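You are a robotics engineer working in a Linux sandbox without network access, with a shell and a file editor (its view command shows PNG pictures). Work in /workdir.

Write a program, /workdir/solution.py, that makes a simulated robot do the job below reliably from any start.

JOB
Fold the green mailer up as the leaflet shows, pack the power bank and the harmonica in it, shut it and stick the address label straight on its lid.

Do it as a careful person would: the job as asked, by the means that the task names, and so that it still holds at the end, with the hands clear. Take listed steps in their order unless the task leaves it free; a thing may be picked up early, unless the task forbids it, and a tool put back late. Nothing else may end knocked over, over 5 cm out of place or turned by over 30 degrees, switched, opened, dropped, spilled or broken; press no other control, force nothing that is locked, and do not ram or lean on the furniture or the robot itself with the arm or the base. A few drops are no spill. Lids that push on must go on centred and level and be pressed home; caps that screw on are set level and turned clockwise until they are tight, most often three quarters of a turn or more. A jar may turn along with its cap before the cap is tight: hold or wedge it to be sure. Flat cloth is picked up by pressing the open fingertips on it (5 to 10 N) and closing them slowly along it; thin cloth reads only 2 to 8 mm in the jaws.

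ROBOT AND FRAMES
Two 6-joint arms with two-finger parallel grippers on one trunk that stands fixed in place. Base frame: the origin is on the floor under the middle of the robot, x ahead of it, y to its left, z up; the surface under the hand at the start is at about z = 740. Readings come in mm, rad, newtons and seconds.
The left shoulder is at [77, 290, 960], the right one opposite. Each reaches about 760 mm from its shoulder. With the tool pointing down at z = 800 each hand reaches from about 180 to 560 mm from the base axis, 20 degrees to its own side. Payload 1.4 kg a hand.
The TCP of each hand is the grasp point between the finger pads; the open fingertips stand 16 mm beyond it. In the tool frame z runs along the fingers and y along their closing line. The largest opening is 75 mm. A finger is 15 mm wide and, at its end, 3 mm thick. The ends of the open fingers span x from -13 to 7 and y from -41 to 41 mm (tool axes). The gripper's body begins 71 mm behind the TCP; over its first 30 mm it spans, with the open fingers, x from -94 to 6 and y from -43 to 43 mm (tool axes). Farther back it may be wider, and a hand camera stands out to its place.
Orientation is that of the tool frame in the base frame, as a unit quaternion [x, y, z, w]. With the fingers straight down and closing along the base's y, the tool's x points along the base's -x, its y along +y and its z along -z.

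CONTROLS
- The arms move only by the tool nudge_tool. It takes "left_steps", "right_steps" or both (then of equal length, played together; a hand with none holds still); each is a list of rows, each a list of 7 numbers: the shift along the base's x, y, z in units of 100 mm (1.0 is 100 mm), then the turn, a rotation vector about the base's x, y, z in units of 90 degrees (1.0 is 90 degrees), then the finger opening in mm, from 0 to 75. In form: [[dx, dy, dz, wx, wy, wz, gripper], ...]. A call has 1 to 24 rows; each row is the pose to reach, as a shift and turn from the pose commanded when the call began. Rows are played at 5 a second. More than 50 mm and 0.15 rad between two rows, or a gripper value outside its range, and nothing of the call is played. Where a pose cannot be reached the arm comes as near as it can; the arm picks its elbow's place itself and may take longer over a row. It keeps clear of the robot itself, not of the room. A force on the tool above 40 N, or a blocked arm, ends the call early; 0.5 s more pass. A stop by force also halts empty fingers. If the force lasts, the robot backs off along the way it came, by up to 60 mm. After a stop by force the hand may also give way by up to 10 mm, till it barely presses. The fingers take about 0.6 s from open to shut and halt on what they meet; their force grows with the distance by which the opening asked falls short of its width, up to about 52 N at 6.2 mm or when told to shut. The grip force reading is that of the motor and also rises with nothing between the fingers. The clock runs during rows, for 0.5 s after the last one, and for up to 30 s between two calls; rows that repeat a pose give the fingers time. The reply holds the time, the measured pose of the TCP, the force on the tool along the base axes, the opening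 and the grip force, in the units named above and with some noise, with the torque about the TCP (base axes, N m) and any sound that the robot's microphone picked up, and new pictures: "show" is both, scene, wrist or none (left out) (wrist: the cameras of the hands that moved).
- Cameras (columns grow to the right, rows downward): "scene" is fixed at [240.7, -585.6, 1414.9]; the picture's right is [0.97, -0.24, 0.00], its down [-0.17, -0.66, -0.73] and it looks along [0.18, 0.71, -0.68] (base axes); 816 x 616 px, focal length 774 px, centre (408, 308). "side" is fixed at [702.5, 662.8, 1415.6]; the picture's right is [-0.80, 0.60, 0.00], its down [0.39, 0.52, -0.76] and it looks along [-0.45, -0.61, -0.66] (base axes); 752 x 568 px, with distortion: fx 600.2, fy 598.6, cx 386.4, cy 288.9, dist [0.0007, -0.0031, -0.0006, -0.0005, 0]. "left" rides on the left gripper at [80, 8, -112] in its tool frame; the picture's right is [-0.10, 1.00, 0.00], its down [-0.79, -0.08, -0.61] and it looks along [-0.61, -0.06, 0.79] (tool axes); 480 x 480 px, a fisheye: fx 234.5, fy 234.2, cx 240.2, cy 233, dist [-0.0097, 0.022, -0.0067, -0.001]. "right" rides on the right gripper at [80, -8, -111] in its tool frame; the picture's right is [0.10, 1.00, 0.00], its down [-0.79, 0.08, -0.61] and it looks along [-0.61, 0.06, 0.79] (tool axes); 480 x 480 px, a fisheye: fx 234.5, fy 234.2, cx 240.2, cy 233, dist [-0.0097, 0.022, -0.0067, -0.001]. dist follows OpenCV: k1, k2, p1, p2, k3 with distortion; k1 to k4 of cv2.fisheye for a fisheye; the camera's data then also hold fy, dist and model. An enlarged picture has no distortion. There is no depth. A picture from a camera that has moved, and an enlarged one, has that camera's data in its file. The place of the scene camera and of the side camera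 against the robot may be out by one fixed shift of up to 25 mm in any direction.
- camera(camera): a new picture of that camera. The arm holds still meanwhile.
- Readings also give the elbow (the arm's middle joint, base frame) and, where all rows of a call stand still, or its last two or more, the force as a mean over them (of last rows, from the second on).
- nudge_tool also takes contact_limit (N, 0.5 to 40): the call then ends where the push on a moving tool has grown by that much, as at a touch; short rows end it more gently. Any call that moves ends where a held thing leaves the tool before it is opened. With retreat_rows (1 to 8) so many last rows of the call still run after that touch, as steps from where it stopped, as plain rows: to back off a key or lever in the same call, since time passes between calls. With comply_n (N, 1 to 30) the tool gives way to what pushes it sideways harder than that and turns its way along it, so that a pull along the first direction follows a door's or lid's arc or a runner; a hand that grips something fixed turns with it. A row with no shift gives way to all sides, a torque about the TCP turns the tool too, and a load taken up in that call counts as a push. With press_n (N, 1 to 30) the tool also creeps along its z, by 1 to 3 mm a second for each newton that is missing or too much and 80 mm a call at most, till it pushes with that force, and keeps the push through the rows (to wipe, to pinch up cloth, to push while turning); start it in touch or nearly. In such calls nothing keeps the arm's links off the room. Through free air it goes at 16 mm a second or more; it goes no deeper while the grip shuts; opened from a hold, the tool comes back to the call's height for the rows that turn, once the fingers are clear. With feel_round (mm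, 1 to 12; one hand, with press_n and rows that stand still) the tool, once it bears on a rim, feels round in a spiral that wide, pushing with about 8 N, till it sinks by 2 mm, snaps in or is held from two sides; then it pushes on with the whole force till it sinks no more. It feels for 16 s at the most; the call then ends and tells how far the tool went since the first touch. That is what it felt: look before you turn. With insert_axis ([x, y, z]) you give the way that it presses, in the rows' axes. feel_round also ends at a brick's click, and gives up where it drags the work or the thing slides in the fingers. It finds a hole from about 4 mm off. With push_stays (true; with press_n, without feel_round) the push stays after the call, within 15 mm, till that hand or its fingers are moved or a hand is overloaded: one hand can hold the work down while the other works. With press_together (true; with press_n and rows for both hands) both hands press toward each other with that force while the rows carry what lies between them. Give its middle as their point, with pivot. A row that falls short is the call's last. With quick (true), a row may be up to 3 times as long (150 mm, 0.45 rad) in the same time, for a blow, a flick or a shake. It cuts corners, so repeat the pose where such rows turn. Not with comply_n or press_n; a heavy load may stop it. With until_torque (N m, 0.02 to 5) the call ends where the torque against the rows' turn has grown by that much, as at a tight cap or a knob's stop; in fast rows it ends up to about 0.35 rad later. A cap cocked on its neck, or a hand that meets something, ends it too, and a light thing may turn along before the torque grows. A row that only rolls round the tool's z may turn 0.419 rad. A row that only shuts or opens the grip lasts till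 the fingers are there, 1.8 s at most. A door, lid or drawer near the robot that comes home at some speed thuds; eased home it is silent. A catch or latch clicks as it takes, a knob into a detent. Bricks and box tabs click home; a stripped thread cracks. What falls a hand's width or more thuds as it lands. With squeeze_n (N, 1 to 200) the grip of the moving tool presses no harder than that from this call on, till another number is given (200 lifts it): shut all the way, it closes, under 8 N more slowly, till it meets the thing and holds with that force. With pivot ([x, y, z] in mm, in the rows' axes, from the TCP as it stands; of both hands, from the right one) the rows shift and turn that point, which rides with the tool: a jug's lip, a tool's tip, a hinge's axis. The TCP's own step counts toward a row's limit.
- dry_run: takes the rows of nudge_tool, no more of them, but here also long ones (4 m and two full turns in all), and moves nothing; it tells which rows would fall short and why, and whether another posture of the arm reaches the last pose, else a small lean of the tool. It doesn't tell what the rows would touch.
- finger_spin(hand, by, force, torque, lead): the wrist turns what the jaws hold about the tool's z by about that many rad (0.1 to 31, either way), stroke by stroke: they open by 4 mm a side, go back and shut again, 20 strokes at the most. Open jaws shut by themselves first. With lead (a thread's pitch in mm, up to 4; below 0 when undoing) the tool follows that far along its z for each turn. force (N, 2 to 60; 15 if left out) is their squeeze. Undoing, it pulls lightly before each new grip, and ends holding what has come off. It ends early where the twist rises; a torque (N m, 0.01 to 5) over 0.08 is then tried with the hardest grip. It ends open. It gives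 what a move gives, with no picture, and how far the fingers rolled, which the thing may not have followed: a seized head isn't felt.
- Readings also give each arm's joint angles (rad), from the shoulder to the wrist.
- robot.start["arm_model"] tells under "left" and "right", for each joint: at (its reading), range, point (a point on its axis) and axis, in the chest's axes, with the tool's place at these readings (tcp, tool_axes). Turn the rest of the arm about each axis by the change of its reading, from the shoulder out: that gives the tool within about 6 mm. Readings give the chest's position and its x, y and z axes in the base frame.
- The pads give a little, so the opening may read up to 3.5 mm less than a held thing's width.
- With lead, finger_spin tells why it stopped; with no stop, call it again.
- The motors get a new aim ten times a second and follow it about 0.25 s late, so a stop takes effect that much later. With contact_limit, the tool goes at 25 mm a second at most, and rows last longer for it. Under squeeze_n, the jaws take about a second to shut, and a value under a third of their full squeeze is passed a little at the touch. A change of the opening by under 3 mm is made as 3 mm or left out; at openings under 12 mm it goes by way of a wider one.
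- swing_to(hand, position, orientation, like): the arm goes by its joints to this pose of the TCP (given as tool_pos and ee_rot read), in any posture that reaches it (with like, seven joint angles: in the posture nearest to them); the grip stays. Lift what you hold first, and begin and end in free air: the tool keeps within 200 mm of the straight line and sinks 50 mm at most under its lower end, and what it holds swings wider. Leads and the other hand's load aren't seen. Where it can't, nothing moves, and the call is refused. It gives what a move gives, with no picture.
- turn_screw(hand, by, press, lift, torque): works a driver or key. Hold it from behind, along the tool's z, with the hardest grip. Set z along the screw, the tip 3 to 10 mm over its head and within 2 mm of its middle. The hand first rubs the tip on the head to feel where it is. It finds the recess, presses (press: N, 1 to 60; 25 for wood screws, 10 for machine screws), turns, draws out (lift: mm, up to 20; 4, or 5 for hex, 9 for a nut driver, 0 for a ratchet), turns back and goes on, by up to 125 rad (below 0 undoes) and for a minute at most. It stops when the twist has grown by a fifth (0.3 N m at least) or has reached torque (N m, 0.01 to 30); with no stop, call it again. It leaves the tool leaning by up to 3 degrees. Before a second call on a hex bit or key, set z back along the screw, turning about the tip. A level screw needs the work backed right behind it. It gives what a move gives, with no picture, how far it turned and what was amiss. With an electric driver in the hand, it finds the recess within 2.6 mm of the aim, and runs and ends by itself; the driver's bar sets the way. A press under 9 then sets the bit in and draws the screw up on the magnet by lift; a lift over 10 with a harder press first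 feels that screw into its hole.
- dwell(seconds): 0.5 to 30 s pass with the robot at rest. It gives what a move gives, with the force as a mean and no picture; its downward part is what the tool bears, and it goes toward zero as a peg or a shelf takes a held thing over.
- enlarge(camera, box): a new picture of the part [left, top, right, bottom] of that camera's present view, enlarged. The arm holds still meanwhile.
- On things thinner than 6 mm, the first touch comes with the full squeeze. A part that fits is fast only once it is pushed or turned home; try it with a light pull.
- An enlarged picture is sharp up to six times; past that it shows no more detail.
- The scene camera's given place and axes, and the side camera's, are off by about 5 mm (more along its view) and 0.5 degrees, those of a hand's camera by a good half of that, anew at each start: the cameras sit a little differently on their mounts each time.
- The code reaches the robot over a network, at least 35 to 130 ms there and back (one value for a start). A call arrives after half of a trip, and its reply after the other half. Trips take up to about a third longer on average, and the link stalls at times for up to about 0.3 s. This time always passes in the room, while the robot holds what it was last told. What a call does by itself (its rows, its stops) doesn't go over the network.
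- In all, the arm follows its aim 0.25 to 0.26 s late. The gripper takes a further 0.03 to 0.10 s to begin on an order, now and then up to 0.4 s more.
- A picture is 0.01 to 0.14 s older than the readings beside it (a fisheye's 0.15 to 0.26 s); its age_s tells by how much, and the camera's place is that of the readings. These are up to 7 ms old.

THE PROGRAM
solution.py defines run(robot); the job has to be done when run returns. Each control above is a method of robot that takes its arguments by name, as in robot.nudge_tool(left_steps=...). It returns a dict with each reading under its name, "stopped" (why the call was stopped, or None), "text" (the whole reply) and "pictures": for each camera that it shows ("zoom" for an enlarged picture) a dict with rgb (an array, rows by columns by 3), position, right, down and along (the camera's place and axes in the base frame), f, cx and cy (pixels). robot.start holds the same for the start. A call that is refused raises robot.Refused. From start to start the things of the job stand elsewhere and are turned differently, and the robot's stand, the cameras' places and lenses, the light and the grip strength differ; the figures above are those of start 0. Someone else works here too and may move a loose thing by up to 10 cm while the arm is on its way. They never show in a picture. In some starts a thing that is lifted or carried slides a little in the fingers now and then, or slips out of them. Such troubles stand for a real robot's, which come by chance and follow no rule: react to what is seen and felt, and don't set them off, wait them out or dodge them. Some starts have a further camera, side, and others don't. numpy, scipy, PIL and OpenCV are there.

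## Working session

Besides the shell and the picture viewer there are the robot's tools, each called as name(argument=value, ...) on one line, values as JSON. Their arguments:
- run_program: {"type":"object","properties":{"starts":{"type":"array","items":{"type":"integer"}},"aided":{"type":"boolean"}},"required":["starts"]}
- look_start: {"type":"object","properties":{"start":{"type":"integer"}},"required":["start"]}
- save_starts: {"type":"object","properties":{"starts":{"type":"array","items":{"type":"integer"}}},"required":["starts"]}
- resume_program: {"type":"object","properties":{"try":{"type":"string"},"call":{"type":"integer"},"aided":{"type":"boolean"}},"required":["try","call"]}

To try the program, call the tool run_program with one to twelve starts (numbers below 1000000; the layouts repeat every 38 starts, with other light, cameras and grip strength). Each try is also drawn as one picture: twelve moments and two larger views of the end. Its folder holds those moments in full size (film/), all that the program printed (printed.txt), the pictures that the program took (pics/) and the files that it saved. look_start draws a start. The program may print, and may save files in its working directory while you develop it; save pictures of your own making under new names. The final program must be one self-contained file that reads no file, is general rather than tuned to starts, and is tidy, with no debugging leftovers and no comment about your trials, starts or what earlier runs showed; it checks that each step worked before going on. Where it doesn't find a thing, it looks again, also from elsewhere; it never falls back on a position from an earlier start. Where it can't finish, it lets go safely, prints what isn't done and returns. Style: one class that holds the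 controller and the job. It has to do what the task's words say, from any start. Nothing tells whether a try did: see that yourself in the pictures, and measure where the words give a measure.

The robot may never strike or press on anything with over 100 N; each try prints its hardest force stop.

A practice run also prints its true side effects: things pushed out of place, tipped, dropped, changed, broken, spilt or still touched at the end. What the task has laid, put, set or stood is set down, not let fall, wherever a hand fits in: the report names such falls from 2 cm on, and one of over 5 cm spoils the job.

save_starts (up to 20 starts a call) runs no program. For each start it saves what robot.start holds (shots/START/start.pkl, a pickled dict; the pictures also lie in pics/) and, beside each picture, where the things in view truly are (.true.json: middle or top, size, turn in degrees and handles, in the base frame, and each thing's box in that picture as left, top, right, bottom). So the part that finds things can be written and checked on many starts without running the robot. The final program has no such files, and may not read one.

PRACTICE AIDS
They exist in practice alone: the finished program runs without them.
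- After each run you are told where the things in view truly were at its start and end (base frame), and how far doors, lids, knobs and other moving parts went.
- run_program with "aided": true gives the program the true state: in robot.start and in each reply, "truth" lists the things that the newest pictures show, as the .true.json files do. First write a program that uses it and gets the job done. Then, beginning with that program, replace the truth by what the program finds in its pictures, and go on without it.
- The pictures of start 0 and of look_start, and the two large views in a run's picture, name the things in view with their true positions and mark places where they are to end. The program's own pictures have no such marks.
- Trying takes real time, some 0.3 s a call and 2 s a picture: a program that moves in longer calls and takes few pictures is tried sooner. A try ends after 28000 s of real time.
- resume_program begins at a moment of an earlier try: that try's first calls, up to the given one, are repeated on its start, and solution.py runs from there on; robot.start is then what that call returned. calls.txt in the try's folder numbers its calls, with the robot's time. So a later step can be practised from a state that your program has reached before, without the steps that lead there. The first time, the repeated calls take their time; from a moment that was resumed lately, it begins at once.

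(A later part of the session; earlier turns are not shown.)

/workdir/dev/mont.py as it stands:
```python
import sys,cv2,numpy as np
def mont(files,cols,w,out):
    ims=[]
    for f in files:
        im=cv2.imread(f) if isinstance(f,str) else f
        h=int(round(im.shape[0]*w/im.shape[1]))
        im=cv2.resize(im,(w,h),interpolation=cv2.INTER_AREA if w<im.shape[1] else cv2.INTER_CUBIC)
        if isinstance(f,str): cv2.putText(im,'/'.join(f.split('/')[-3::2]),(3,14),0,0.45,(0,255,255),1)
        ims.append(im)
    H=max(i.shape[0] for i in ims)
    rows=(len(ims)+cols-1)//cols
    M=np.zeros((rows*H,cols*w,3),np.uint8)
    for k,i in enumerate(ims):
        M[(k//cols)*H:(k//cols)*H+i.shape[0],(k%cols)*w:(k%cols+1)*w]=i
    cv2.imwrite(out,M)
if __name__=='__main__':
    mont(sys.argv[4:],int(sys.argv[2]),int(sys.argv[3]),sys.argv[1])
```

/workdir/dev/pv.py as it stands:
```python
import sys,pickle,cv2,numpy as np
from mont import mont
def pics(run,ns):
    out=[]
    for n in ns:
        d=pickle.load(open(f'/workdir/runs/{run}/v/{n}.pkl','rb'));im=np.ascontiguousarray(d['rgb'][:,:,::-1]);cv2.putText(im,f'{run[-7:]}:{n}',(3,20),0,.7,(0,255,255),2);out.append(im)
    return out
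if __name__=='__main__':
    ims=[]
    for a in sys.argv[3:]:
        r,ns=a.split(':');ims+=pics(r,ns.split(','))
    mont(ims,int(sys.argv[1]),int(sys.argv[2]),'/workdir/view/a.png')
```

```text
truly, parts that move: green mailer front wall turns from 90 (shut) to 0 (open) degrees: 0 at the start, 0 to 158.6 on the way, 89.4 at the end; green mailer left front ear turns from 90 (shut) to 0 (open) degrees: -0 at the start, -70.5 to 166.8 on the way, 89.5 at the end; green mailer right front ear turns from 90 (shut) to 0 (open) degrees: -0 at the start, -70.5 to 162.2 on the way, 89.5 at the end; green mailer left outer wall turns from 90 (shut) to 0 (open) degrees: -0 at the start, -6 to 90.4 on the way, 89.5 at the end; green mailer right outer wall turns from 90 (shut) to 0 (open) degrees: -0 at the start, -0 to 90.4 on the way, 89.6 at the end; green mailer left wall top turns from 90 (shut) to 0 (open) degrees: 0 at the start, -0.3 to 99.3 on the way, 93 at the end; green mailer right wall top turns from 90 (shut) to 0 (open) degrees: 0 at the start, 0 to 99.6 on the way, 94.6 at the end; green mailer back wall turns from 90 (shut) to 0 (open) degrees: -0 at the start, -0 to 153.4 on the way, 91.1 at the end
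The mailer is folded, packed, shut and labelled.

start 284: the program ran to its end; ended at 1551 s after 846 calls; force stops 0; side effects: none; picture: runs/078_start284/film.png
truly, at the start (base frame, mm): green mailer middle [287.0, -328.0, 741.0], turned 53.0 degrees; power bank middle [445.0, 79.0, 749.0], turned -107.0 degrees; green mailer inside top [284.0, -325.0, 743.0], turned 53.0 degrees; harmonica middle [309.0, 44.0, 749.0], turned -133.0 degrees; address label middle [65.0, -614.0, 815.0], turned -162.0 degrees; green mailer left outer wall middle [206.0, -433.0, 741.0], turned to -0.0 degrees (shut 90.0, open 0.0); green mailer back wall middle [217.0, -274.0, 741.0], turned to -0.0 degrees (shut 90.0, open 0.0); green mailer left back ear middle [141.0, -375.0, 741.0], turned to 0.0 degrees (shut 90.0, open 0.0); green mailer left wall top middle [187.0, -458.0, 741.0], turned to 0.0 degrees (shut 90.0, open 0.0); green mailer front wall middle [357.0, -381.0, 741.0], turned to 0.0 degrees (shut 90.0, open 0.0); green mailer left front ear middle [279.0, -480.0, 741.0], turned to -0.0 degrees (shut 90.0, open 0.0); green mailer left inner wall middle [167.0, -484.0, 741.0], turned to 0.0 degrees (shut 90.0, open 0.0); green mailer right lid wing middle [217.0, -131.0, 741.0], turned to 0.0 degrees (shut 90.0, open 0.0); green mailer lid middle [149.0, -221.0, 741.0], turned to -0.0 degrees (shut 90.0, open 0.0); green mailer left lid wing middle [79.0, -311.0, 741.0], turned to 0.0 degrees (shut 90.0, open 0.0); green mailer right back ear middle [295.0, -175.0, 741.0], turned to 0.0 degrees (shut 90.0, open 0.0)
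truly, at the end (base frame, mm): green mailer middle [387.0, -5.0, 741.0], turned -89.0 degrees; power bank middle [385.0, 36.0, 752.0], turned -179.0 degrees; green mailer inside top [391.0, -5.0, 743.0], turned -89.0 degrees; harmonica middle [385.0, -43.0, 752.0], turned -134.0 degrees; address label middle [381.0, -30.0, 799.0], turned -89.0 degrees; green mailer left wall top middle [386.0, 96.0, 799.0], turned to 93.5 degrees (shut 90.0, open 0.0); green mailer right wall top middle [388.0, -105.0, 799.0], turned to 93.5 degrees (shut 90.0, open 0.0); green mailer left front ear middle [352.0, 95.0, 769.0], turned to 89.5 degrees (shut 90.0, open 0.0); green mailer left outer wall middle [386.0, 99.0, 771.0], turned to 89.5 degrees (shut 90.0, open 0.0); green mailer right front ear middle [355.0, -105.0, 769.0], turned to 89.5 degrees (shut 90.0, open 0.0); green mailer left inner wall middle [386.0, 92.0, 771.0], turned to 85.8 degrees (shut 90.0, open 0.0); green mailer right outer wall middle [388.0, -108.0, 771.0], turned to 89.5 degrees (shut 90.0, open 0.0); green mailer left lid wing middle [386.0, 86.0, 776.0], turned to 93.6 degrees (shut 90.0, open 0.0); green mailer right inner wall middle [388.0, -101.0, 771.0], turned to 85.8 degrees (shut 90.0, open 0.0); green mailer right lid wing middle [388.0, -95.0, 776.0], turned to 93.4 degrees (shut 90.0, open 0.0); green mailer left back ear middle [418.0, 96.0, 769.0], turned to 89.5 degrees (shut 90.0, open 0.0)
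truly, parts that move: green mailer left outer wall turns from 90 (shut) to 0 (open) degrees: -0 at the start, -5.6 to 90.5 on the way, 89.5 at the end; green mailer back wall turns from 90 (shut) to 0 (open) degrees: -0 at the start, -0 to 150.8 on the way, 91 at the end; green mailer left back ear turns from 90 (shut) to 0 (open) degrees: 0 at the start, -38.1 to 167.2 on the way, 89.5 at the end; green mailer left wall top turns from 90 (shut) to 0 (open) degrees: 0 at the start, -0.4 to 95 on the way, 93.5 at the end; green mailer front wall turns from 90 (shut) to 0 (open) degrees: 0 at the start, 0 to 158.1 on the way, 89.4 at the end; green mailer left front ear turns from 90 (shut) to 0 (open) degrees: -0 at the start, -68.8 to 163.1 on the way, 89.5 at the end; green mailer left inner wall turns from 90 (shut) to 0 (open) degrees: 0 at the start, 0 to 110.9 on the way, 85.8 at the end; green mailer right lid wing turns from 90 (shut) to 0 (open) degrees: 0 at the start, -5.4 to 172 on the way, 93.4 at the end
The mailer is folded, packed, shut and labelled.
```

```bash
cd /workdir; python - <<'EOF'
import numpy as np
R={229:((422,17,-67),(429,-5,-67),(403,60),(430,-13)),231:((391,15,-62),(398,-4,-62),None,(401,-14)),233:((377,-23,-68),(383,-46,-69),(358,21),(387,-53)),
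238:((406,108,-60),(414,94,-61),(381,146),(420,76)),240:((384,13,-89),(387,-8,-89),(382,61),(383,-23)),242:((394,-2,-88),(393,-29,-89),(389,47),(393,-37)),
244:((401,41,-59),(409,31,-59),(373,80),(419,11)),255:((387,22,-88),(383,1,-88),(386,68),(389,-13)),256:((403,-1,-89),(402,-22,-89),(400,46),(403,-35)),
260:((386,19,-88),(383,-4,-89),(385,65),(386,-17)),264:((419,18,-69),(427,2,-70),(399,61),(430,-14)),284:((387,-5,-89),(381,-30,-89),(385,36),(385,-43))}
for s,(b,l,p,h) in R.items():
    a=np.radians(b[2]);M=np.array([[np.cos(a),np.sin(a)],[-np.sin(a),np.cos(a)]]);f=lambda q:None if q is None else (M@(np.array(q[:2])-b[:2])).round().astype(int).tolist()
    print(s,'label',f(l),'skew',l[2]-b[2],'bank',f(p),'harmonica',f(h))
EOF
cd dev; F=""; for s in 229 231 233 238 240 242 244 255 256 260 264 284; do F="$F $(ls ../runs/078_start$s/pics/*_right.png | sort -V | tail -1)"; done; python mont.py /tmp/end.png 4 360 $F; ls ../runs/078_start260 ../runs/078_start260/film; cat ../runs/078_start260/printed.txt
```

```text
229 label [23, -2] skew 0 bank [-47, -1] harmonica [31, -4]
231 label [20, -3] skew 0 bank None harmonica [30, -5]
233 label [24, -3] skew -1 bank [-48, -1] harmonica [32, -2]
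238 label [16, 0] skew -1 bank [-45, -3] harmonica [35, -4]
240 label [21, 3] skew 0 bank [-48, -1] harmonica [36, -2]
242 label [27, -2] skew -1 bank [-49, -3] harmonica [35, -2]
244 label [13, 2] skew 0 bank [-48, -4] harmonica [35, 0]
255 label [21, -5] skew 0 bank [-46, 1] harmonica [35, 1]
256 label [21, -1] skew 0 bank [-47, -2] harmonica [34, -1]
260 label [23, -4] skew -1 bank [-46, 1] harmonica [36, -1]
264 label [18, 2] skew -1 bank [-47, -3] harmonica [34, -1]
284 label [25, -6] skew 0 bank [-41, -1] harmonica [38, -3]
../runs/078_start260:
calls.txt
film
film.png
pics
printed.txt
solution.py

../runs/078_start260/film:
00_0s.png
01_45s.png
02_90s.png
03_145s.png
04_232s.png
05_379s.png
06_524s.png
07_723s.png
08_893s.png
09_1101s.png
10_1287s.png
11_1563s.png
Looking over the table again: a hand met something.
The mailer is folded, packed, shut and labelled.
```

View /tmp/end.png

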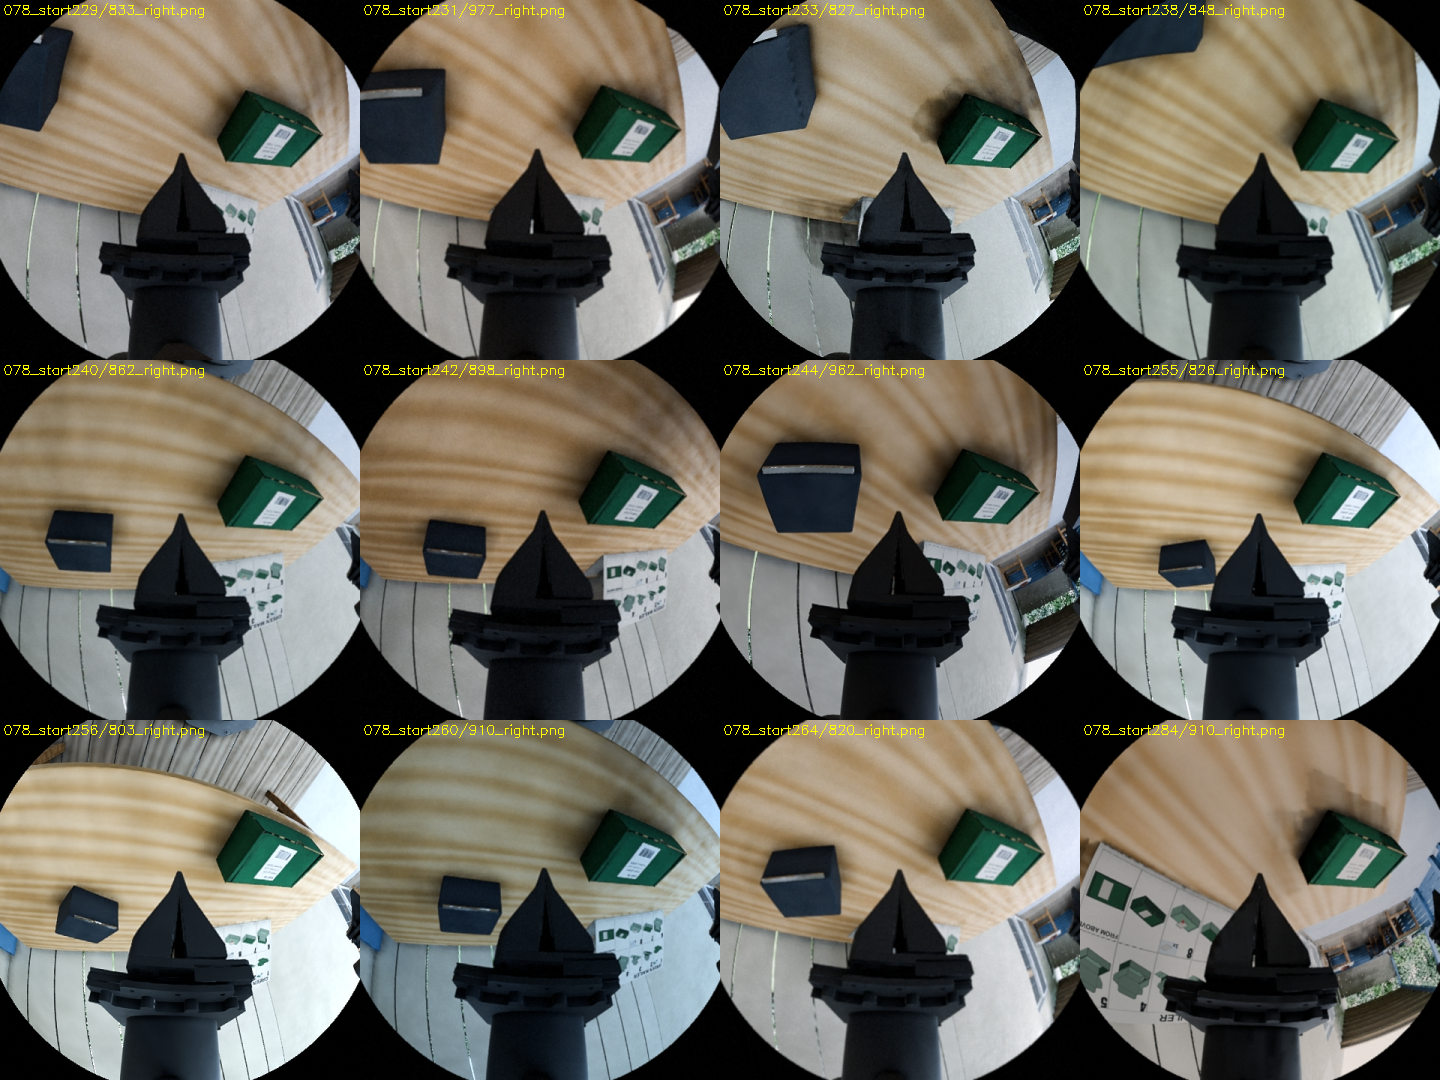

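View /workdir/runs/078_start260/film.png

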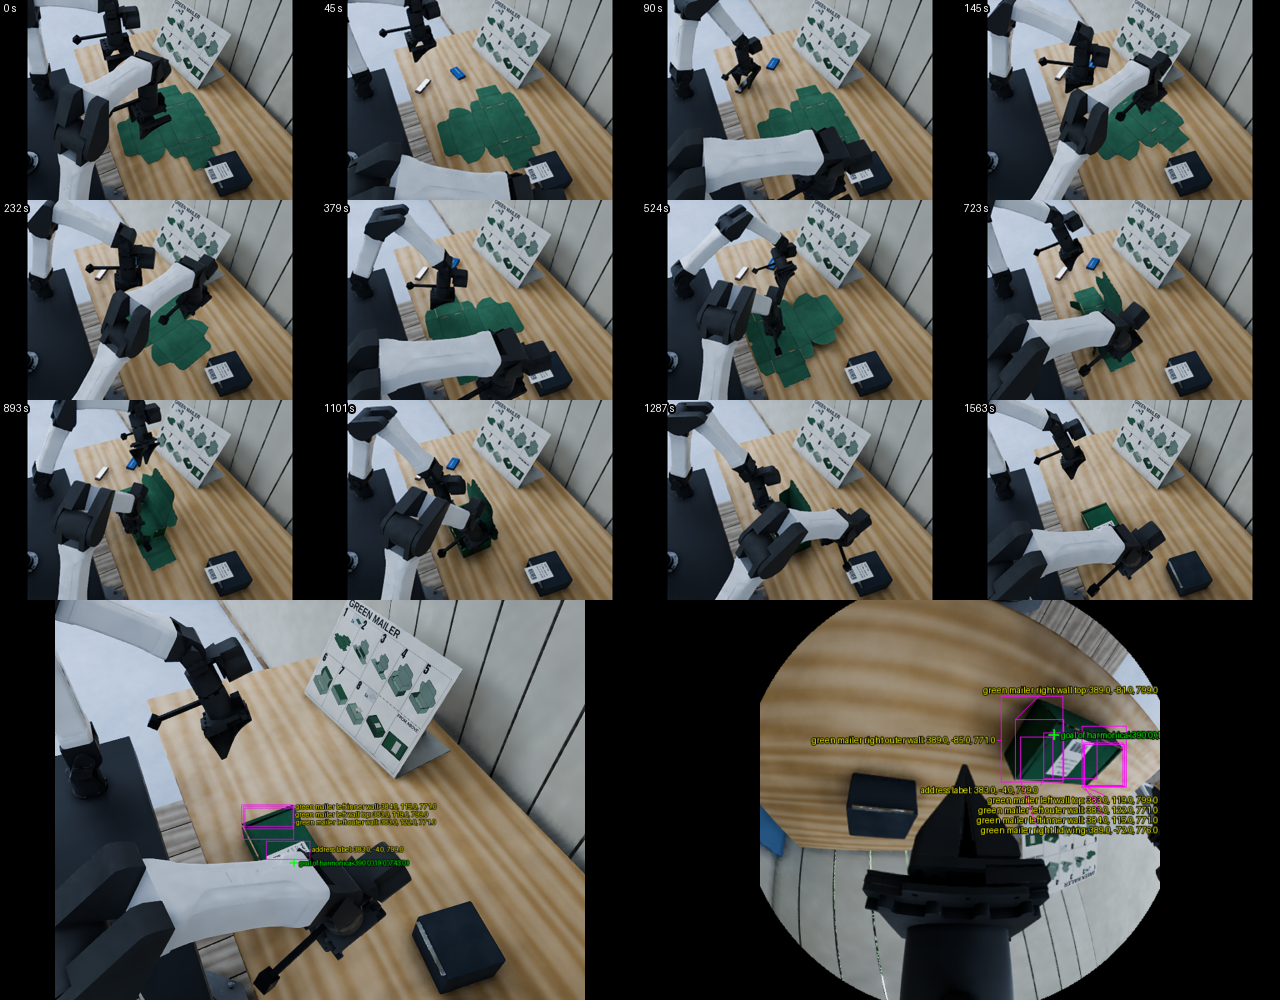

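```bash
cd /workdir/dev; grep -v "^[0-9]* [0-9.]* s [a-z_]*$" ../runs/078_start260/calls.txt | head; sed -n '30,75p' ../runs/078_start260/calls.txt | awk '{printf "%s:%s:%s ",$1,$2,substr($4,1,3)}'; echo; ls ../runs/078_start231/pics | grep "left.png" | sort -V | tail -22 | tr '\n' ' '; F=$(ls ../runs/078_start231/pics/*_left.png | sort -V | tail -18 | head -12); python mont.py /tmp/p231.png 4 330 $F
```

```text
30:67.0:nud 31:72.3:nud 32:73.5:nud 33:75.1:nud 34:76.3:nud 35:78.9:nud 36:79.0:cam 37:82.1:nud 38:84.7:nud 39:84.9:cam 40:87.1:nud 41:87.2:cam 42:88.9:nud 43:90.5:nud 44:92.4:nud 45:93.6:nud 46:96.1:nud 47:97.3:nud 48:99.0:nud 49:100.2:nud 50:102.8:nud 51:102.9:cam 52:105.7:nud 53:109.2:nud 54:112.7:nud 55:113.9:nud 56:114.9:nud 57:115.9:nud 58:117.0:nud 59:119.0:nud 60:120.2:nud 61:121.2:nud 62:122.2:nud 63:124.2:nud 64:129.8:nud 65:132.6:nud 66:133.8:nud 67:134.9:nud 68:136.1:nud 69:137.1:nud 70:139.2:nud 71:141.6:nud 72:144.0:nud 73:144.1:cam 74:144.6:cam 75:147.7:nud 
505_left.png 523_left.png 536_left.png 571_left.png 577_left.png 642_left.png 646_left.png 652_left.png 673_left.png 678_left.png 683_left.png 702_left.png 713_left.png 730_left.png 736_left.png 786_left.png 799_left.png 822_left.png 837_left.png 857_left.png 892_left.png 976_left.png 
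```

View /tmp/p231.png

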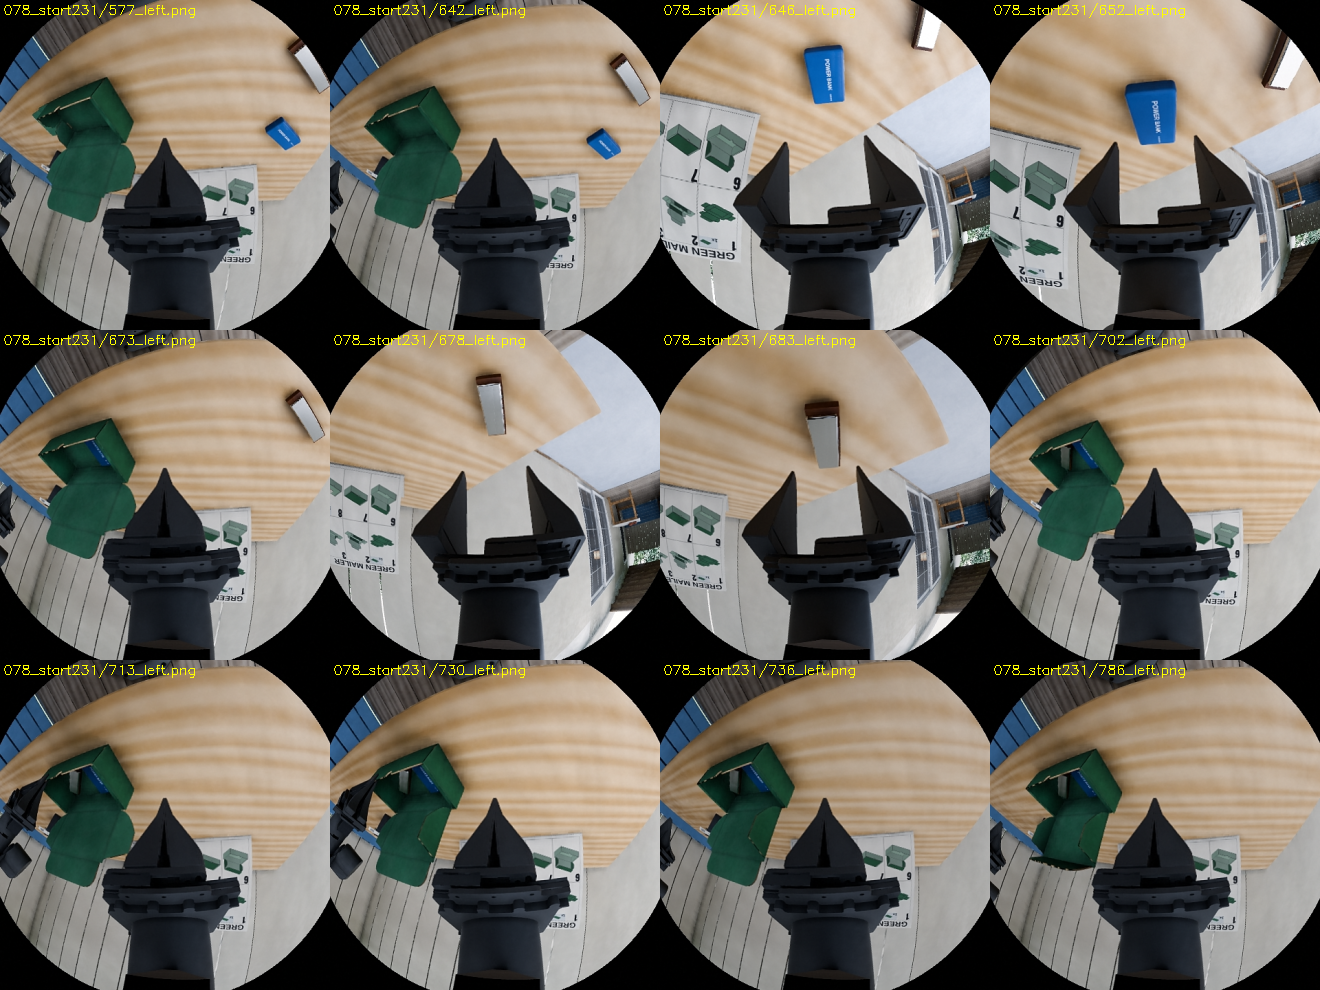

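```bash
cd /workdir; cmp solution.py dev/final_078.py && echo same; grep -n "^class\|^def run" solution.py; sed -n 1,52p solution.py; grep -n "#" solution.py | cut -c1-150 | sed -n 1,60p; grep -n "print(" solution.py; tail -8 solution.py
```

```text
same
126:class Unfinished(Exception):
348:class MailerJob:
2241:def run(robot):
"""Folds the green mailer, packs it, shuts it and labels it."""
import contextlib
import functools
import itertools
import re

import cv2
import numpy as np
from scipy.ndimage import map_coordinates
from scipy.spatial.transform import Rotation

HANDS = ("left", "right")
OTHER = {"left": "right", "right": "left"}
SIDE = {"left": -1, "right": 1}
DEG = np.pi / 180
UP = np.array([0.0, 0.0, 1.0])
TABLE = 740.0
CARD = 3.0
JOINTS = [0, 1, 3, 4, 5, 6]
TIP = np.array([1.0, 0.0, 16.0])
ELBOW = 55 * DEG
# The middle and the half sizes of the platform that the arms stand on, with a margin.
PLATFORM = np.array([-40, 0, 700.0]), np.array([214, 470, 206.0])

CELL = 4.0
GRID = np.dstack(np.meshgrid(np.arange(-60, 1000, CELL), np.arange(-880, 800, CELL), indexing="ij"))
WIDEST = 62 * DEG
# How much a fit trusts the expected angle of a fold that has just been worked, and of one that was left alone.
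WORKED, UNTOUCHED = 15, 30

# Half length, half width, and the heights of foot and top.
THINGS = {"power bank": (44, 23, TABLE, TABLE + 18), "harmonica": (46, 13, TABLE, TABLE + 18),
          "label": (28, 42, TABLE + 75, TABLE + 75)}
ITEMS = ("power bank", "harmonica")

# An arm's errors: joint zeros, backlash, sag, shift and turn of its foot, shift and turn of its camera.
ARM_MEAN = np.r_[0, 0, 0.7, 0, 0, 0, 0.15, 0.1, 0.03, 0.15, 0.13, 0.18, 0.05, -0.27, 0.85, 0.35,
                 0, 0, -1.5, 0, -0.75, 0, np.zeros(6)]
ARM_SPREAD = np.r_[0.6, 1, 1, 3.5, 2, 2.5, [0.04] * 6, 0.04, 0.08, 0.25, 0.25,
                   14, 8, 5, 0.7, 0.6, 0.3, 3, 3, 3, 0.25, 0.25, 0.25]
FRICTION = np.array([0.33, 1.35, 0.9, 1.15, 1.05, 0.88]) * DEG
STIFFNESS = np.array([80.0, 80.0, 80.0, 10.0, 10.0, 10.0]) * 1000

WIDTH = {"power bank": 46, "harmonica": 28}
# Where each thing is laid in the mailer (x, y, heading), and how far the hand leans for it.
PACKING = {"power bank": (-45, 3, -90, 27), "harmonica": (36, 0, -135, 32)}
# Where a fingertip pins the mailer down, as for the right hand: the point and the hand's attitude.
PINS = {"middle": ((15, 2), (-15, 16, -12)), "base": ((45, 32), (-25, 28, -10)), "flap": ((190, 12), (-90, 20, -10))}
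# Where a hand waits and looks at the mailer, and where it takes a second look.
READY, NEARER = ((235, -40, 140), -80, 15, -15), ((145, -70, 185), -80, 10, -15)
# The point about which the flat blank turns in the least room.
PIVOT = np.array([0.0, 46.0])
22:# The middle and the half sizes of the platform that the arms stand on, with a margin.
28:# How much a fit trusts the expected angle of a fold that has just been worked, and of one that was left alone.
31:# Half length, half width, and the heights of foot and top.
36:# An arm's errors: joint zeros, backlash, sag, shift and turn of its foot, shift and turn of its camera.
45:# Where each thing is laid in the mailer (x, y, heading), and how far the hand leans for it.
47:# Where a fingertip pins the mailer down, as for the right hand: the point and the hand's attitude.
49:# Where a hand waits and looks at the mailer, and where it takes a second look.
51:# The point about which the flat blank turns in the least room.
53:# The room that a stage needs if the right hand does it: left, right, near, far, lowest height, in the mailer's frame.
374:        # The room: the views of the flat blank, maps of the table, and what stands and lies on it.
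377:        # The plan: where each stage is done, the cells that this takes up, and the hand that starts.
379:        # The work so far: the estimate at the last look, the furthest fold of each crease, and what the hands hold.
384:    # ---- the arms
626:    # ---- pictures
670:    # ---- the mailer's model
979:    # ---- touching the mailer
1114:    # ---- finding things
1257:    # ---- making room
1396:    # ---- carrying the things to pack
1528:    # ---- the steps
2066:    # ---- the job
1206:    def footprint(self, name, margin=0.0):
1213:        taken = self.behind | drawn([self.footprint(other, 10 if other in ITEMS else 70)
1321:        blocked = self.behind | drawn([self.footprint("label")])
1333:        room = distance_from(self.behind) + 35, distance_from(drawn([self.footprint("label")]))
1492:        others = distance_from(drawn([self.footprint(other, 60 * (other == "label")) for other in self.places
1494:        tall = distance_from(self.behind | drawn([self.footprint("label")]))
1508:            if gap[drawn([self.footprint(name)]) > 0].min() > 10 and self.best_grasp(name, [lean])[0] > -lean / 10:
1975:        room = distance_from(self.behind | drawn([self.footprint("label")]))
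2140:                print(f"Trying again to {what}.")
2146:                print(f"Backing off: {trouble}.")
2223:                print(f"Looking over the table again: {trouble}.")
2236:                print(f"Stopped: {trouble}. Not done: {', '.join(name for name, _ in stages[k:])}.")
2238:        print("The mailer is folded, packed, shut and labelled.")
                self.back_off()
                print(f"Stopped: {trouble}. Not done: {', '.join(name for name, _ in stages[k:])}.")
                return
        print("The mailer is folded, packed, shut and labelled.")


def run(robot):
    MailerJob(robot).run()
```

```bash
cd /workdir/dev; sed -n '/def touch_points/,/def grasp/p' job.py; sed -n '75,130p' ../runs/078_start260/calls.txt | awk '{printf "%s:%s:%s ",$1,$2,substr($4,1,3)}'
```

```text
    def touch_points(self, path, points):
        """Two of some points on the mailer by which the hands can lead it along a path, and how awkward they are."""
        world = laid(points, path[np.linspace(0, len(path) - 1, 6).astype(int)])
        room = distance_from(self.behind) + 35, distance_from(drawn([self.footprint("label")]))
        cost = (shortfall(world[..., 0], 260, 15) + shortfall(on_map(self.table, world), 20, 5)
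                + shortfall(on_map(np.minimum(*room), world), 85, 12))
        reaches = (np.linalg.norm(world - self.model[hand]["point"][0, :2], axis=-1) for hand in HANDS)
        left, right = ((cost + shortfall(-reach, -500, 25)).max(0) for reach in reaches)
        cost = left[:, None] + right + shortfall((world[:, :, None, 1] - world[:, None, :, 1]).min(0), 170, 12)
        cost += shortfall(np.linalg.norm(points[:, None] - points, axis=-1), 290, 130)
        cost += (((points[:, None] + points) / 300) ** 2).sum(-1) / 2
        return dict(zip(HANDS, points[list(np.unravel_index(cost.argmin(), cost.shape))])), cost.min()

    def slide(self, path, points, height=CARD, force=7.0, outward=0.0):
        """Slides the mailer along a path under one fingertip of each hand."""
        places = {hand: np.c_[laid(points[hand], path), np.full(len(path), TABLE + height)] for hand in HANDS}
        poses, pulls = {hand: [self.upright(hand, place, outward) for place in places[hand]] for hand in HANDS}, {}
        for hand in HANDS:
            self.move(hand, frame(UP * 120) @ poses[hand][0], frame(UP * 30) @ poses[hand][0], opening=0, step=35)
        for hand in HANDS:
            self.press(hand, poses[hand][0], force)
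            poses[hand] = frame((self.tip(hand)[:3, 3] - places[hand][0]) * [1, 1, 0]) @ poses[hand]
            pulls[hand] = 0.33 * force * unit(np.gradient(places[hand], axis=0))
        for _ in range(5):
            self.play({hand: [(pose, 0, pull - force * UP) for pose, pull in zip(poses[hand], pulls[hand])] for hand in HANDS}, False)
            misses = {hand: (poses[hand][-1] - self.tip(hand))[:3, 3] * [1, 1, 0] for hand in HANDS}
            self.trace("slid", "left", *misses.values())
            if np.linalg.norm(list(misses.values()), axis=1).max() < 3:
                break
            for hand in HANDS:
                poses[hand] = poses[hand][-1:]
                pulls[hand] = [np.clip(pulls[hand][-1] + 0.15 * misses[hand], -0.6 * force, 0.6 * force)]
        self.play({hand: [(self.tip(hand), 0, -force * share * UP) for share in (1, 0.5, 0)]
                   + [(frame(UP * z) @ self.tip(hand), 0, None) for z in (5, 15)] for hand in HANDS}, False)
        self.load = dict.fromkeys(HANDS, 0.0)
        self.state[BOX_AT] = path[-1]
        self.loosen(12, 5)

    def bring(self):
        """Makes room, and brings the flat blank to where the folding starts."""
        goal = self.sites["back"]
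        points = np.stack(np.meshgrid(np.arange(-210, 211, 15), np.arange(-105, 271, 15)), -1).reshape(-1, 2)
        points = points[np.all([np.any([inside(outline, points + step) for outline in BLANK], 0)
                                for step in rectangle(-12, 12, -12, 12)], 0) & (abs(abs(points[:, 0]) - 97) > 12)]
        for slack in (12, 12, 12, 14, 16, 18, 20, 23, 26, 30):
            path = self.route(goal)
            needed = self.needed | drawn([outline for panel in BLANK for outline in laid(panel, path)])
            for name in ITEMS:
                self.put_aside(name, needed)
            miss = self.state[BOX_AT] - goal
            if np.linalg.norm(miss[:2]) < slack and abs(wrapped(miss[2])) < 0.3 * slack:
                self.state[58] = goal[2] + wrapped(miss[2])
                return
            path = path[abs(path[:, 2] - path[0, 2]) < 68]
            while (found := self.touch_points(path, points))[1] > 2.5 and len(path) > 6:
                path = path[:int(0.8 * len(path))]
            self.trace("stroke", None, path[-1], *found[0].values(), found[1])
            self.slide(path, found[0])
            for hand in HANDS:
                self.move(hand, frame(UP * 60) @ self.goal[hand], self.upright(hand, [*self.goal[hand][:2, 3], TABLE + 170]), rest=2)
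            if not any([self.find_blank(self.look(hand)) for hand in HANDS]):
                raise Unfinished("the flat mailer is lost from sight")
            self.trace("blank", None, self.state[BOX_AT])
            for hand in HANDS:
                self.park(hand)
        raise Unfinished("the flat mailer does not slide into place")

    # ---- carrying the things to pack

    def grasp(self, place, lean, height=TABLE):
75:147.7:nud 76:151.1:nud 77:154.9:nud 78:158.5:nud 79:159.7:nud 80:160.7:nud 81:161.8:nud 82:162.8:nud 83:164.8:nud 84:166.1:nud 85:167.1:nud 86:169.1:nud 87:174.7:nud 88:176.9:nud 89:177.9:nud 90:179.0:nud 91:180.0:nud 92:181.2:nud 93:183.1:nud 94:185.5:nud 95:187.9:nud 96:188.1:cam 97:188.8:cam 98:192.1:nud 99:195.3:nud 100:199.1:nud 101:202.5:nud 102:203.7:nud 103:204.7:nud 104:205.8:nud 105:206.8:nud 106:208.8:nud 107:210.0:nud 108:211.0:nud 109:213.0:nud 110:218.8:nud 111:221.1:nud 112:222.1:nud 113:223.1:nud 114:224.2:nud 115:225.2:nud 116:227.2:nud 117:229.7:nud 118:232.1:nud 119:232.2:cam 120:233.0:cam 121:236.4:nud 122:239.6:nud 123:243.2:nud 124:246.8:nud 125:248.0:nud 126:249.1:nud 127:250.1:nud 128:252.1:nud 129:253.3:nud 130:254.6:nud 
```

```bash
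cd /workdir/dev; sed -n '130,235p' ../runs/078_start260/calls.txt | awk '{printf "%s:%.0f:%s ",$1,$2,substr($4,1,3)}'; echo; sed -n '/def survey/,/def chart/p' job.py; cat pv.py | head -5; ls ../runs/078_start260/pics | grep png | sort -V | sed -n '14,60p' | tr '\n' ' '
```

```text
130:255:nud 131:257:nud 132:262:nud 133:264:nud 134:265:nud 135:266:nud 136:268:nud 137:269:nud 138:272:nud 139:273:nud 140:274:nud 141:276:nud 142:278:nud 143:281:nud 144:282:swi 145:282:swi 146:285:nud 147:285:cam 148:290:nud 149:290:cam 150:297:nud 151:298:nud 152:298:cam 153:302:nud 154:302:cam 155:305:nud 156:308:nud 157:308:cam 158:313:nud 159:313:cam 160:319:nud 161:320:nud 162:320:cam 163:324:nud 164:325:cam 165:327:nud 166:336:nud 167:340:nud 168:341:nud 169:342:nud 170:343:nud 171:344:nud 172:346:nud 173:347:nud 174:348:nud 175:349:nud 176:350:nud 177:352:nud 178:358:nud 179:359:nud 180:360:nud 181:361:nud 182:362:nud 183:364:nud 184:366:nud 185:369:nud 186:369:cam 187:370:cam 188:373:nud 189:376:nud 190:379:nud 191:382:nud 192:383:nud 193:385:nud 194:387:nud 195:388:nud 196:389:nud 197:390:nud 198:392:nud 199:394:nud 200:395:nud 201:397:nud 202:399:nud 203:402:nud 204:402:cam 205:403:cam 206:406:nud 207:408:nud 208:412:nud 209:413:cam 210:416:nud 211:416:cam 212:422:nud 213:422:cam 214:427:nud 215:427:cam 216:431:nud 217:431:cam 218:435:nud 219:435:cam 220:438:nud 221:438:cam 222:442:nud 223:442:cam 224:446:nud 225:446:cam 226:452:nud 227:452:cam 228:457:nud 229:457:cam 230:461:nud 231:461:cam 232:465:nud 233:465:cam 234:468:nud 235:468:cam 
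    def survey(self):
        """Looks over the table with both hands."""
        for hand in HANDS:
            self.swing(hand, self.above(hand, 290, 340, 950, 180))
        views = []
        for hand in HANDS:
            for pose in ((340, 90, 930, 175, 0, 0), (380, 50, 890, 95, -25, 12), (390, 330, 900, 255, -25, -8), (300, 450, 910, 190, -5, -14)):
                self.move(hand, self.above(hand, *pose), opening=75, step=35, rest=2)
                views.append(self.look(hand))
                self.find_blank(views[-1])
            self.park(hand)
        if len({view["hand"] for view in self.views}) < 2:
            raise Unfinished("the flat mailer is not in sight")
        self.chart(views)

    def calibrate(self):
        """Looks at the flat blank from close by and in many postures, to learn the arms' errors."""
        for hand in HANDS:
            for point, *attitude in (((-40, 10, 130), -80, 0, 0), ((40, 70, 60), -20, 10, -20), ((-20, 10, 55), -110, 25, -10),
                                     ((70, -30, 60), 0, 0, 5), ((20, 120, 60), -60, 10, -30), ((120, 70, 90), -90, 50, 0), READY):
                with contextlib.suppress(Unfinished):
                    self.move(hand, self.at(hand, point, *attitude), opening=0, step=35, rest=3)
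                    view = self.look(hand)
                    if self.absorb(view, (10, 6, 3, 2.5)) < 25:
                        self.find_blank(view)

    def chart(self, views):
import sys,pickle,cv2,numpy as np
from mont import mont
def pics(run,ns):
    out=[]
    for n in ns:
035_left.png 048_left.png 052_left.png 054_left.png 067_left.png 094_left.png 095_right.png 122_left.png 123_right.png 149_left.png 150_right.png 180_left.png 182_left.png 186_left.png 188_left.png 191_right.png 194_right.png 197_right.png 199_right.png 223_left.png 224_right.png 243_left.png 244_right.png 248_left.png 250_left.png 253_left.png 255_left.png 257_left.png 259_left.png 261_left.png 263_right.png 266_right.png 268_right.png 270_right.png 272_right.png 274_right.png 276_right.png 280_left.png 281_right.png 287_left.png 315_left.png 327_left.png 333_left.png 334_right.png 355_left.png 356_right.png 362_right.png 
```

run_program(starts=[304,306,308,312,315,321,323,326,329,330,334,337])

```text
start 304: the program ran to its end; ended at 1370 s after 798 calls; force stops 1, the hardest at 52 N; side effects: none; picture: runs/079_start304/film.png
truly, at the start (base frame, mm): green mailer middle [317.0, -29.0, 741.0], turned -80.0 degrees; power bank middle [453.0, 216.0, 749.0], turned 151.0 degrees; green mailer inside top [321.0, -28.0, 743.0], turned -80.0 degrees; harmonica middle [330.0, 402.0, 749.0], turned 77.0 degrees; address label middle [443.0, -248.0, 815.0], turned -102.0 degrees; green mailer front wall middle [231.0, -43.0, 741.0], turned to 0.0 degrees (shut 90.0, open 0.0); green mailer right front ear middle [253.0, -168.0, 741.0], turned to -0.0 degrees (shut 90.0, open 0.0); green mailer right outer wall middle [340.0, -159.0, 741.0], turned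 to -0.0 degrees (shut 90.0, open 0.0); green mailer back wall middle [404.0, -14.0, 741.0], turned to -0.0 degrees (shut 90.0, open 0.0); green mailer left front ear middle [210.0, 81.0, 741.0], turned to -0.0 degrees (shut 90.0, open 0.0); green mailer right wall top middle [345.0, -191.0, 741.0], turned to 0.0 degrees (shut 90.0, open 0.0); green mailer left outer wall middle [295.0, 102.0, 741.0], turned to -0.0 degrees (shut 90.0, open 0.0); green mailer right back ear middle [424.0, -138.0, 741.0], turned to 0.0 degrees (shut 90.0, open 0.0); green mailer right inner wall middle [350.0, -222.0, 741.0], turned to 0.0 degrees (shut 90.0, open 0.0); green mailer left inner wall middle [284.0, 165.0, 741.0], turned to 0.0 degrees (shut 90.0, open 0.0); green mailer left wall top middle [289.0, 134.0, 741.0], turned to 0.0 degrees (shut 90.0, open 0.0)
truly, at the end (base frame, mm): green mailer middle [386.0, 109.0, 741.0], turned -86.0 degrees; power bank middle [382.0, 155.0, 752.0], turned -176.0 degrees; green mailer inside top [390.0, 109.0, 743.0], turned -86.0 degrees; harmonica middle [385.0, 77.0, 752.0], turned -42.0 degrees; address label middle [388.0, 89.0, 799.0], turned -86.0 degrees; green mailer right wall top middle [394.0, 9.0, 799.0], turned to 94.3 degrees (shut 90.0, open 0.0); green mailer left wall top middle [379.0, 208.0, 799.0], turned to 93.4 degrees (shut 90.0, open 0.0); green mailer right front ear middle [361.0, 6.0, 769.0], turned to 89.5 degrees (shut 90.0, open 0.0); green mailer right outer wall middle [394.0, 5.0, 771.0], turned to 89.5 degrees (shut 90.0, open 0.0); green mailer left front ear middle [346.0, 206.0, 769.0], turned to 89.5 degrees (shut 90.0, open 0.0); green mailer left outer wall middle [379.0, 212.0, 771.0],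 turned to 89.5 degrees (shut 90.0, open 0.0); green mailer right inner wall middle [394.0, 12.0, 770.0], turned to 85.0 degrees (shut 90.0, open 0.0); green mailer left inner wall middle [379.0, 205.0, 771.0], turned to 85.8 degrees (shut 90.0, open 0.0); green mailer right lid wing middle [394.0, 18.0, 776.0], turned to 94.2 degrees (shut 90.0, open 0.0); green mailer left lid wing middle [380.0, 200.0, 776.0], turned to 91.8 degrees (shut 90.0, open 0.0); green mailer right back ear middle [426.0, 11.0, 769.0], turned to 89.5 degrees (shut 90.0, open 0.0)
truly, parts that move: green mailer front wall turns from 90 (shut) to 0 (open) degrees: 0 at the start, 0 to 147.5 on the way, 89.4 at the end; green mailer right front ear turns from 90 (shut) to 0 (open) degrees: -0 at the start, -30.4 to 163.4 on the way, 89.5 at the end; green mailer right outer wall turns from 90 (shut) to 0 (open) degrees: -0 at the start, -0.3 to 90.4 on the way, 89.5 at the end; green mailer back wall turns from 90 (shut) to 0 (open) degrees: -0 at the start, -0 to 153.8 on the way, 90.8 at the end; green mailer left front ear turns from 90 (shut) to 0 (open) degrees: -0 at the start, -30.4 to 163.7 on the way, 89.5 at the end; green mailer right wall top turns from 90 (shut) to 0 (open) degrees: 0 at the start, -0.2 to 99.7 on the way, 94.3 at the end; green mailer left outer wall turns from 90 (shut) to 0 (open) degrees: -0 at the start, -5.1 to 90.4 on the way, 89.5 at the end; green mailer right back ear turns from 90 (shut) to 0 (open) degrees: 0 at the start, -47.9 to 164.5 on the way, 89.5 at the end
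Backing off: a hand met something.
Trying again to fold the left wing.
The mailer is folded, packed, shut and labelled.

start 306: the program ran to its end; ended at 878 s after 484 calls; force stops 0; side effects: none; picture: runs/079_start306/film.png
truly, at the start (base frame, mm): green mailer middle [309.0, 52.0, 741.0], turned -125.0 degrees; power bank middle [516.0, 180.0, 749.0], turned 64.0 degrees; green mailer inside top [312.0, 50.0, 743.0], turned -125.0 degrees; harmonica middle [320.0, 253.0, 749.0], turned 163.0 degrees; address label middle [345.0, -424.0, 815.0], turned -111.0 degrees; green mailer right back ear middle [307.0, -101.0, 741.0], turned to 0.0 degrees (shut 90.0, open 0.0); green mailer left outer wall middle [385.0, 160.0, 741.0], turned to -0.0 degrees (shut 90.0, open 0.0); green mailer left front ear middle [310.0, 205.0, 741.0], turned to -0.0 degrees (shut 90.0, open 0.0); green mailer left wall top middle [403.0, 187.0, 741.0], turned to 0.0 degrees (shut 90.0, open 0.0); green mailer left inner wall middle [421.0, 213.0, 741.0], turned to 0.0 degrees (shut 90.0, open 0.0); green mailer right outer wall middle [233.0, -57.0, 741.0], turned to -0.0 degrees (shut 90.0, open 0.0); green mailer right lid wing middle [388.0, -142.0, 741.0], turned to 0.0 degrees (shut 90.0, open 0.0); green mailer right wall top middle [214.0, -83.0, 741.0], turned to 0.0 degrees (shut 90.0, open 0.0); green mailer back wall middle [381.0, 1.0, 741.0], turned to -0.0 degrees (shut 90.0, open 0.0); green mailer right inner wall middle [196.0, -109.0, 741.0], turned to 0.0 degrees (shut 90.0, open 0.0); green mailer left back ear middle [452.0, 106.0, 741.0], turned to 0.0 degrees (shut 90.0, open 0.0)
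truly, at the end (base frame, mm): green mailer middle [373.0, -8.0, 741.0], turned -92.0 degrees; power bank middle [520.0, 395.0, 749.0], turned 90.0 degrees; green mailer inside top [377.0, -8.0, 743.0], turned -92.0 degrees; harmonica middle [331.0, 433.0, 749.0], turned -135.0 degrees; address label middle [345.0, -424.0, 815.0], turned -111.0 degrees; label feeder middle [384.0, -439.0, 777.0], turned -111.0 degrees; green mailer right inner wall middle [367.0, -205.0, 742.0], turned to 0.1 degrees (shut 90.0, open 0.0); green mailer left wall top middle [378.0, 137.0, 786.0], turned to 27.7 degrees (shut 90.0, open 0.0); green mailer left inner wall middle [377.0, 114.0, 806.0], turned to 72.3 degrees (shut 90.0, open 0.0); green mailer right lid wing middle [433.0, -123.0, 858.0], turned to -0.2 degrees (shut 90.0, open 0.0); green mailer right wall top middle [368.0, -173.0, 742.0], turned to 0.2 degrees (shut 90.0, open 0.0); green mailer left lid wing middle [441.0, 103.0, 858.0], turned to -2.3 degrees (shut 90.0, open 0.0); green mailer left outer wall middle [378.0, 116.0, 762.0], turned to 45.5 degrees (shut 90.0, open 0.0); green mailer right front ear middle [338.0, -107.0, 768.0], turned to 90.4 degrees (shut 90.0, open 0.0); green mailer left front ear middle [345.0, 93.0, 768.0], turned to 89.5 degrees (shut 90.0, open 0.0); green mailer right outer wall middle [369.0, -140.0, 742.0], turned to 0.1 degrees (shut 90.0, open 0.0)
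truly, parts that move: green mailer right back ear turns from 90 (shut) to 0 (open) degrees: 0 at the start, -51.1 to 164.6 on the way, 85.7 at the end; green mailer left outer wall turns from 90 (shut) to 0 (open) degrees: -0 at the start, -5.3 to 90.5 on the way, 45.5 at the end; green mailer left front ear turns from 90 (shut) to 0 (open) degrees: -0 at the start, -69 to 168.6 on the way, 89.5 at the end; green mailer left wall top turns from 90 (shut) to 0 (open) degrees: 0 at the start, -0.3 to 79.1 on the way, 27.7 at the end; green mailer left inner wall turns from 90 (shut) to 0 (open) degrees: 0 at the start, 0 to 121.8 on the way, 72.3 at the end; green mailer right outer wall turns from 90 (shut) to 0 (open) degrees: -0 at the start, -0 to 1.2 on the way, 0.1 at the end; green mailer right lid wing turns from 90 (shut) to 0 (open) degrees: 0 at the start, -0.2 to 8.7 on the way, -0.2 at the end; green mailer right wall top turns from 90 (shut) to 0 (open) degrees: 0 at the start, 0 to 0.2 on the way, 0.2 at the end
Trying again to latch the left side.
Trying again to latch the left side.
Stopped: could not latch the left side. Not done: folding its sides, packing, shutting the lid, labelling.

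start 308: the program ran to its end; ended at 1433 s after 808 calls; force stops 0; side effects: none; picture: runs/079_start308/film.png
truly, at the start (base frame, mm): green mailer middle [478.0, -136.0, 741.0], turned 128.0 degrees; power bank middle [363.0, 276.0, 749.0], turned -97.0 degrees; green mailer inside top [475.0, -138.0, 743.0], turned 128.0 degrees; harmonica middle [554.0, 236.0, 749.0], turned -10.0 degrees; address label middle [610.0, -425.0, 815.0], turned -59.0 degrees; green mailer back wall middle [408.0, -190.0, 741.0], turned to -0.0 degrees (shut 90.0, open 0.0); green mailer lid middle [340.0, -242.0, 741.0], turned to -0.0 degrees (shut 90.0, open 0.0); green mailer right inner wall middle [358.0, 20.0, 741.0], turned to 0.0 degrees (shut 90.0, open 0.0); green mailer right back ear middle [333.0, -89.0, 741.0], turned to 0.0 degrees (shut 90.0, open 0.0); green mailer right lid wing middle [270.0, -153.0, 741.0], turned to 0.0 degrees (shut 90.0, open 0.0); green mailer right wall top middle [377.0, -5.0, 741.0], turned to 0.0 degrees (shut 90.0, open 0.0); green mailer right outer wall middle [397.0, -31.0, 741.0], turned to -0.0 degrees (shut 90.0, open 0.0); green mailer tuck flap middle [275.0, -293.0, 741.0], turned to -0.0 degrees (shut 90.0, open 0.0); green mailer right front ear middle [470.0, 17.0, 741.0], turned to -0.0 degrees (shut 90.0, open 0.0); green mailer left lid wing middle [408.0, -333.0, 741.0], turned to 0.0 degrees (shut 90.0, open 0.0); green mailer left back ear middle [487.0, -288.0, 741.0], turned to 0.0 degrees (shut 90.0, open 0.0)
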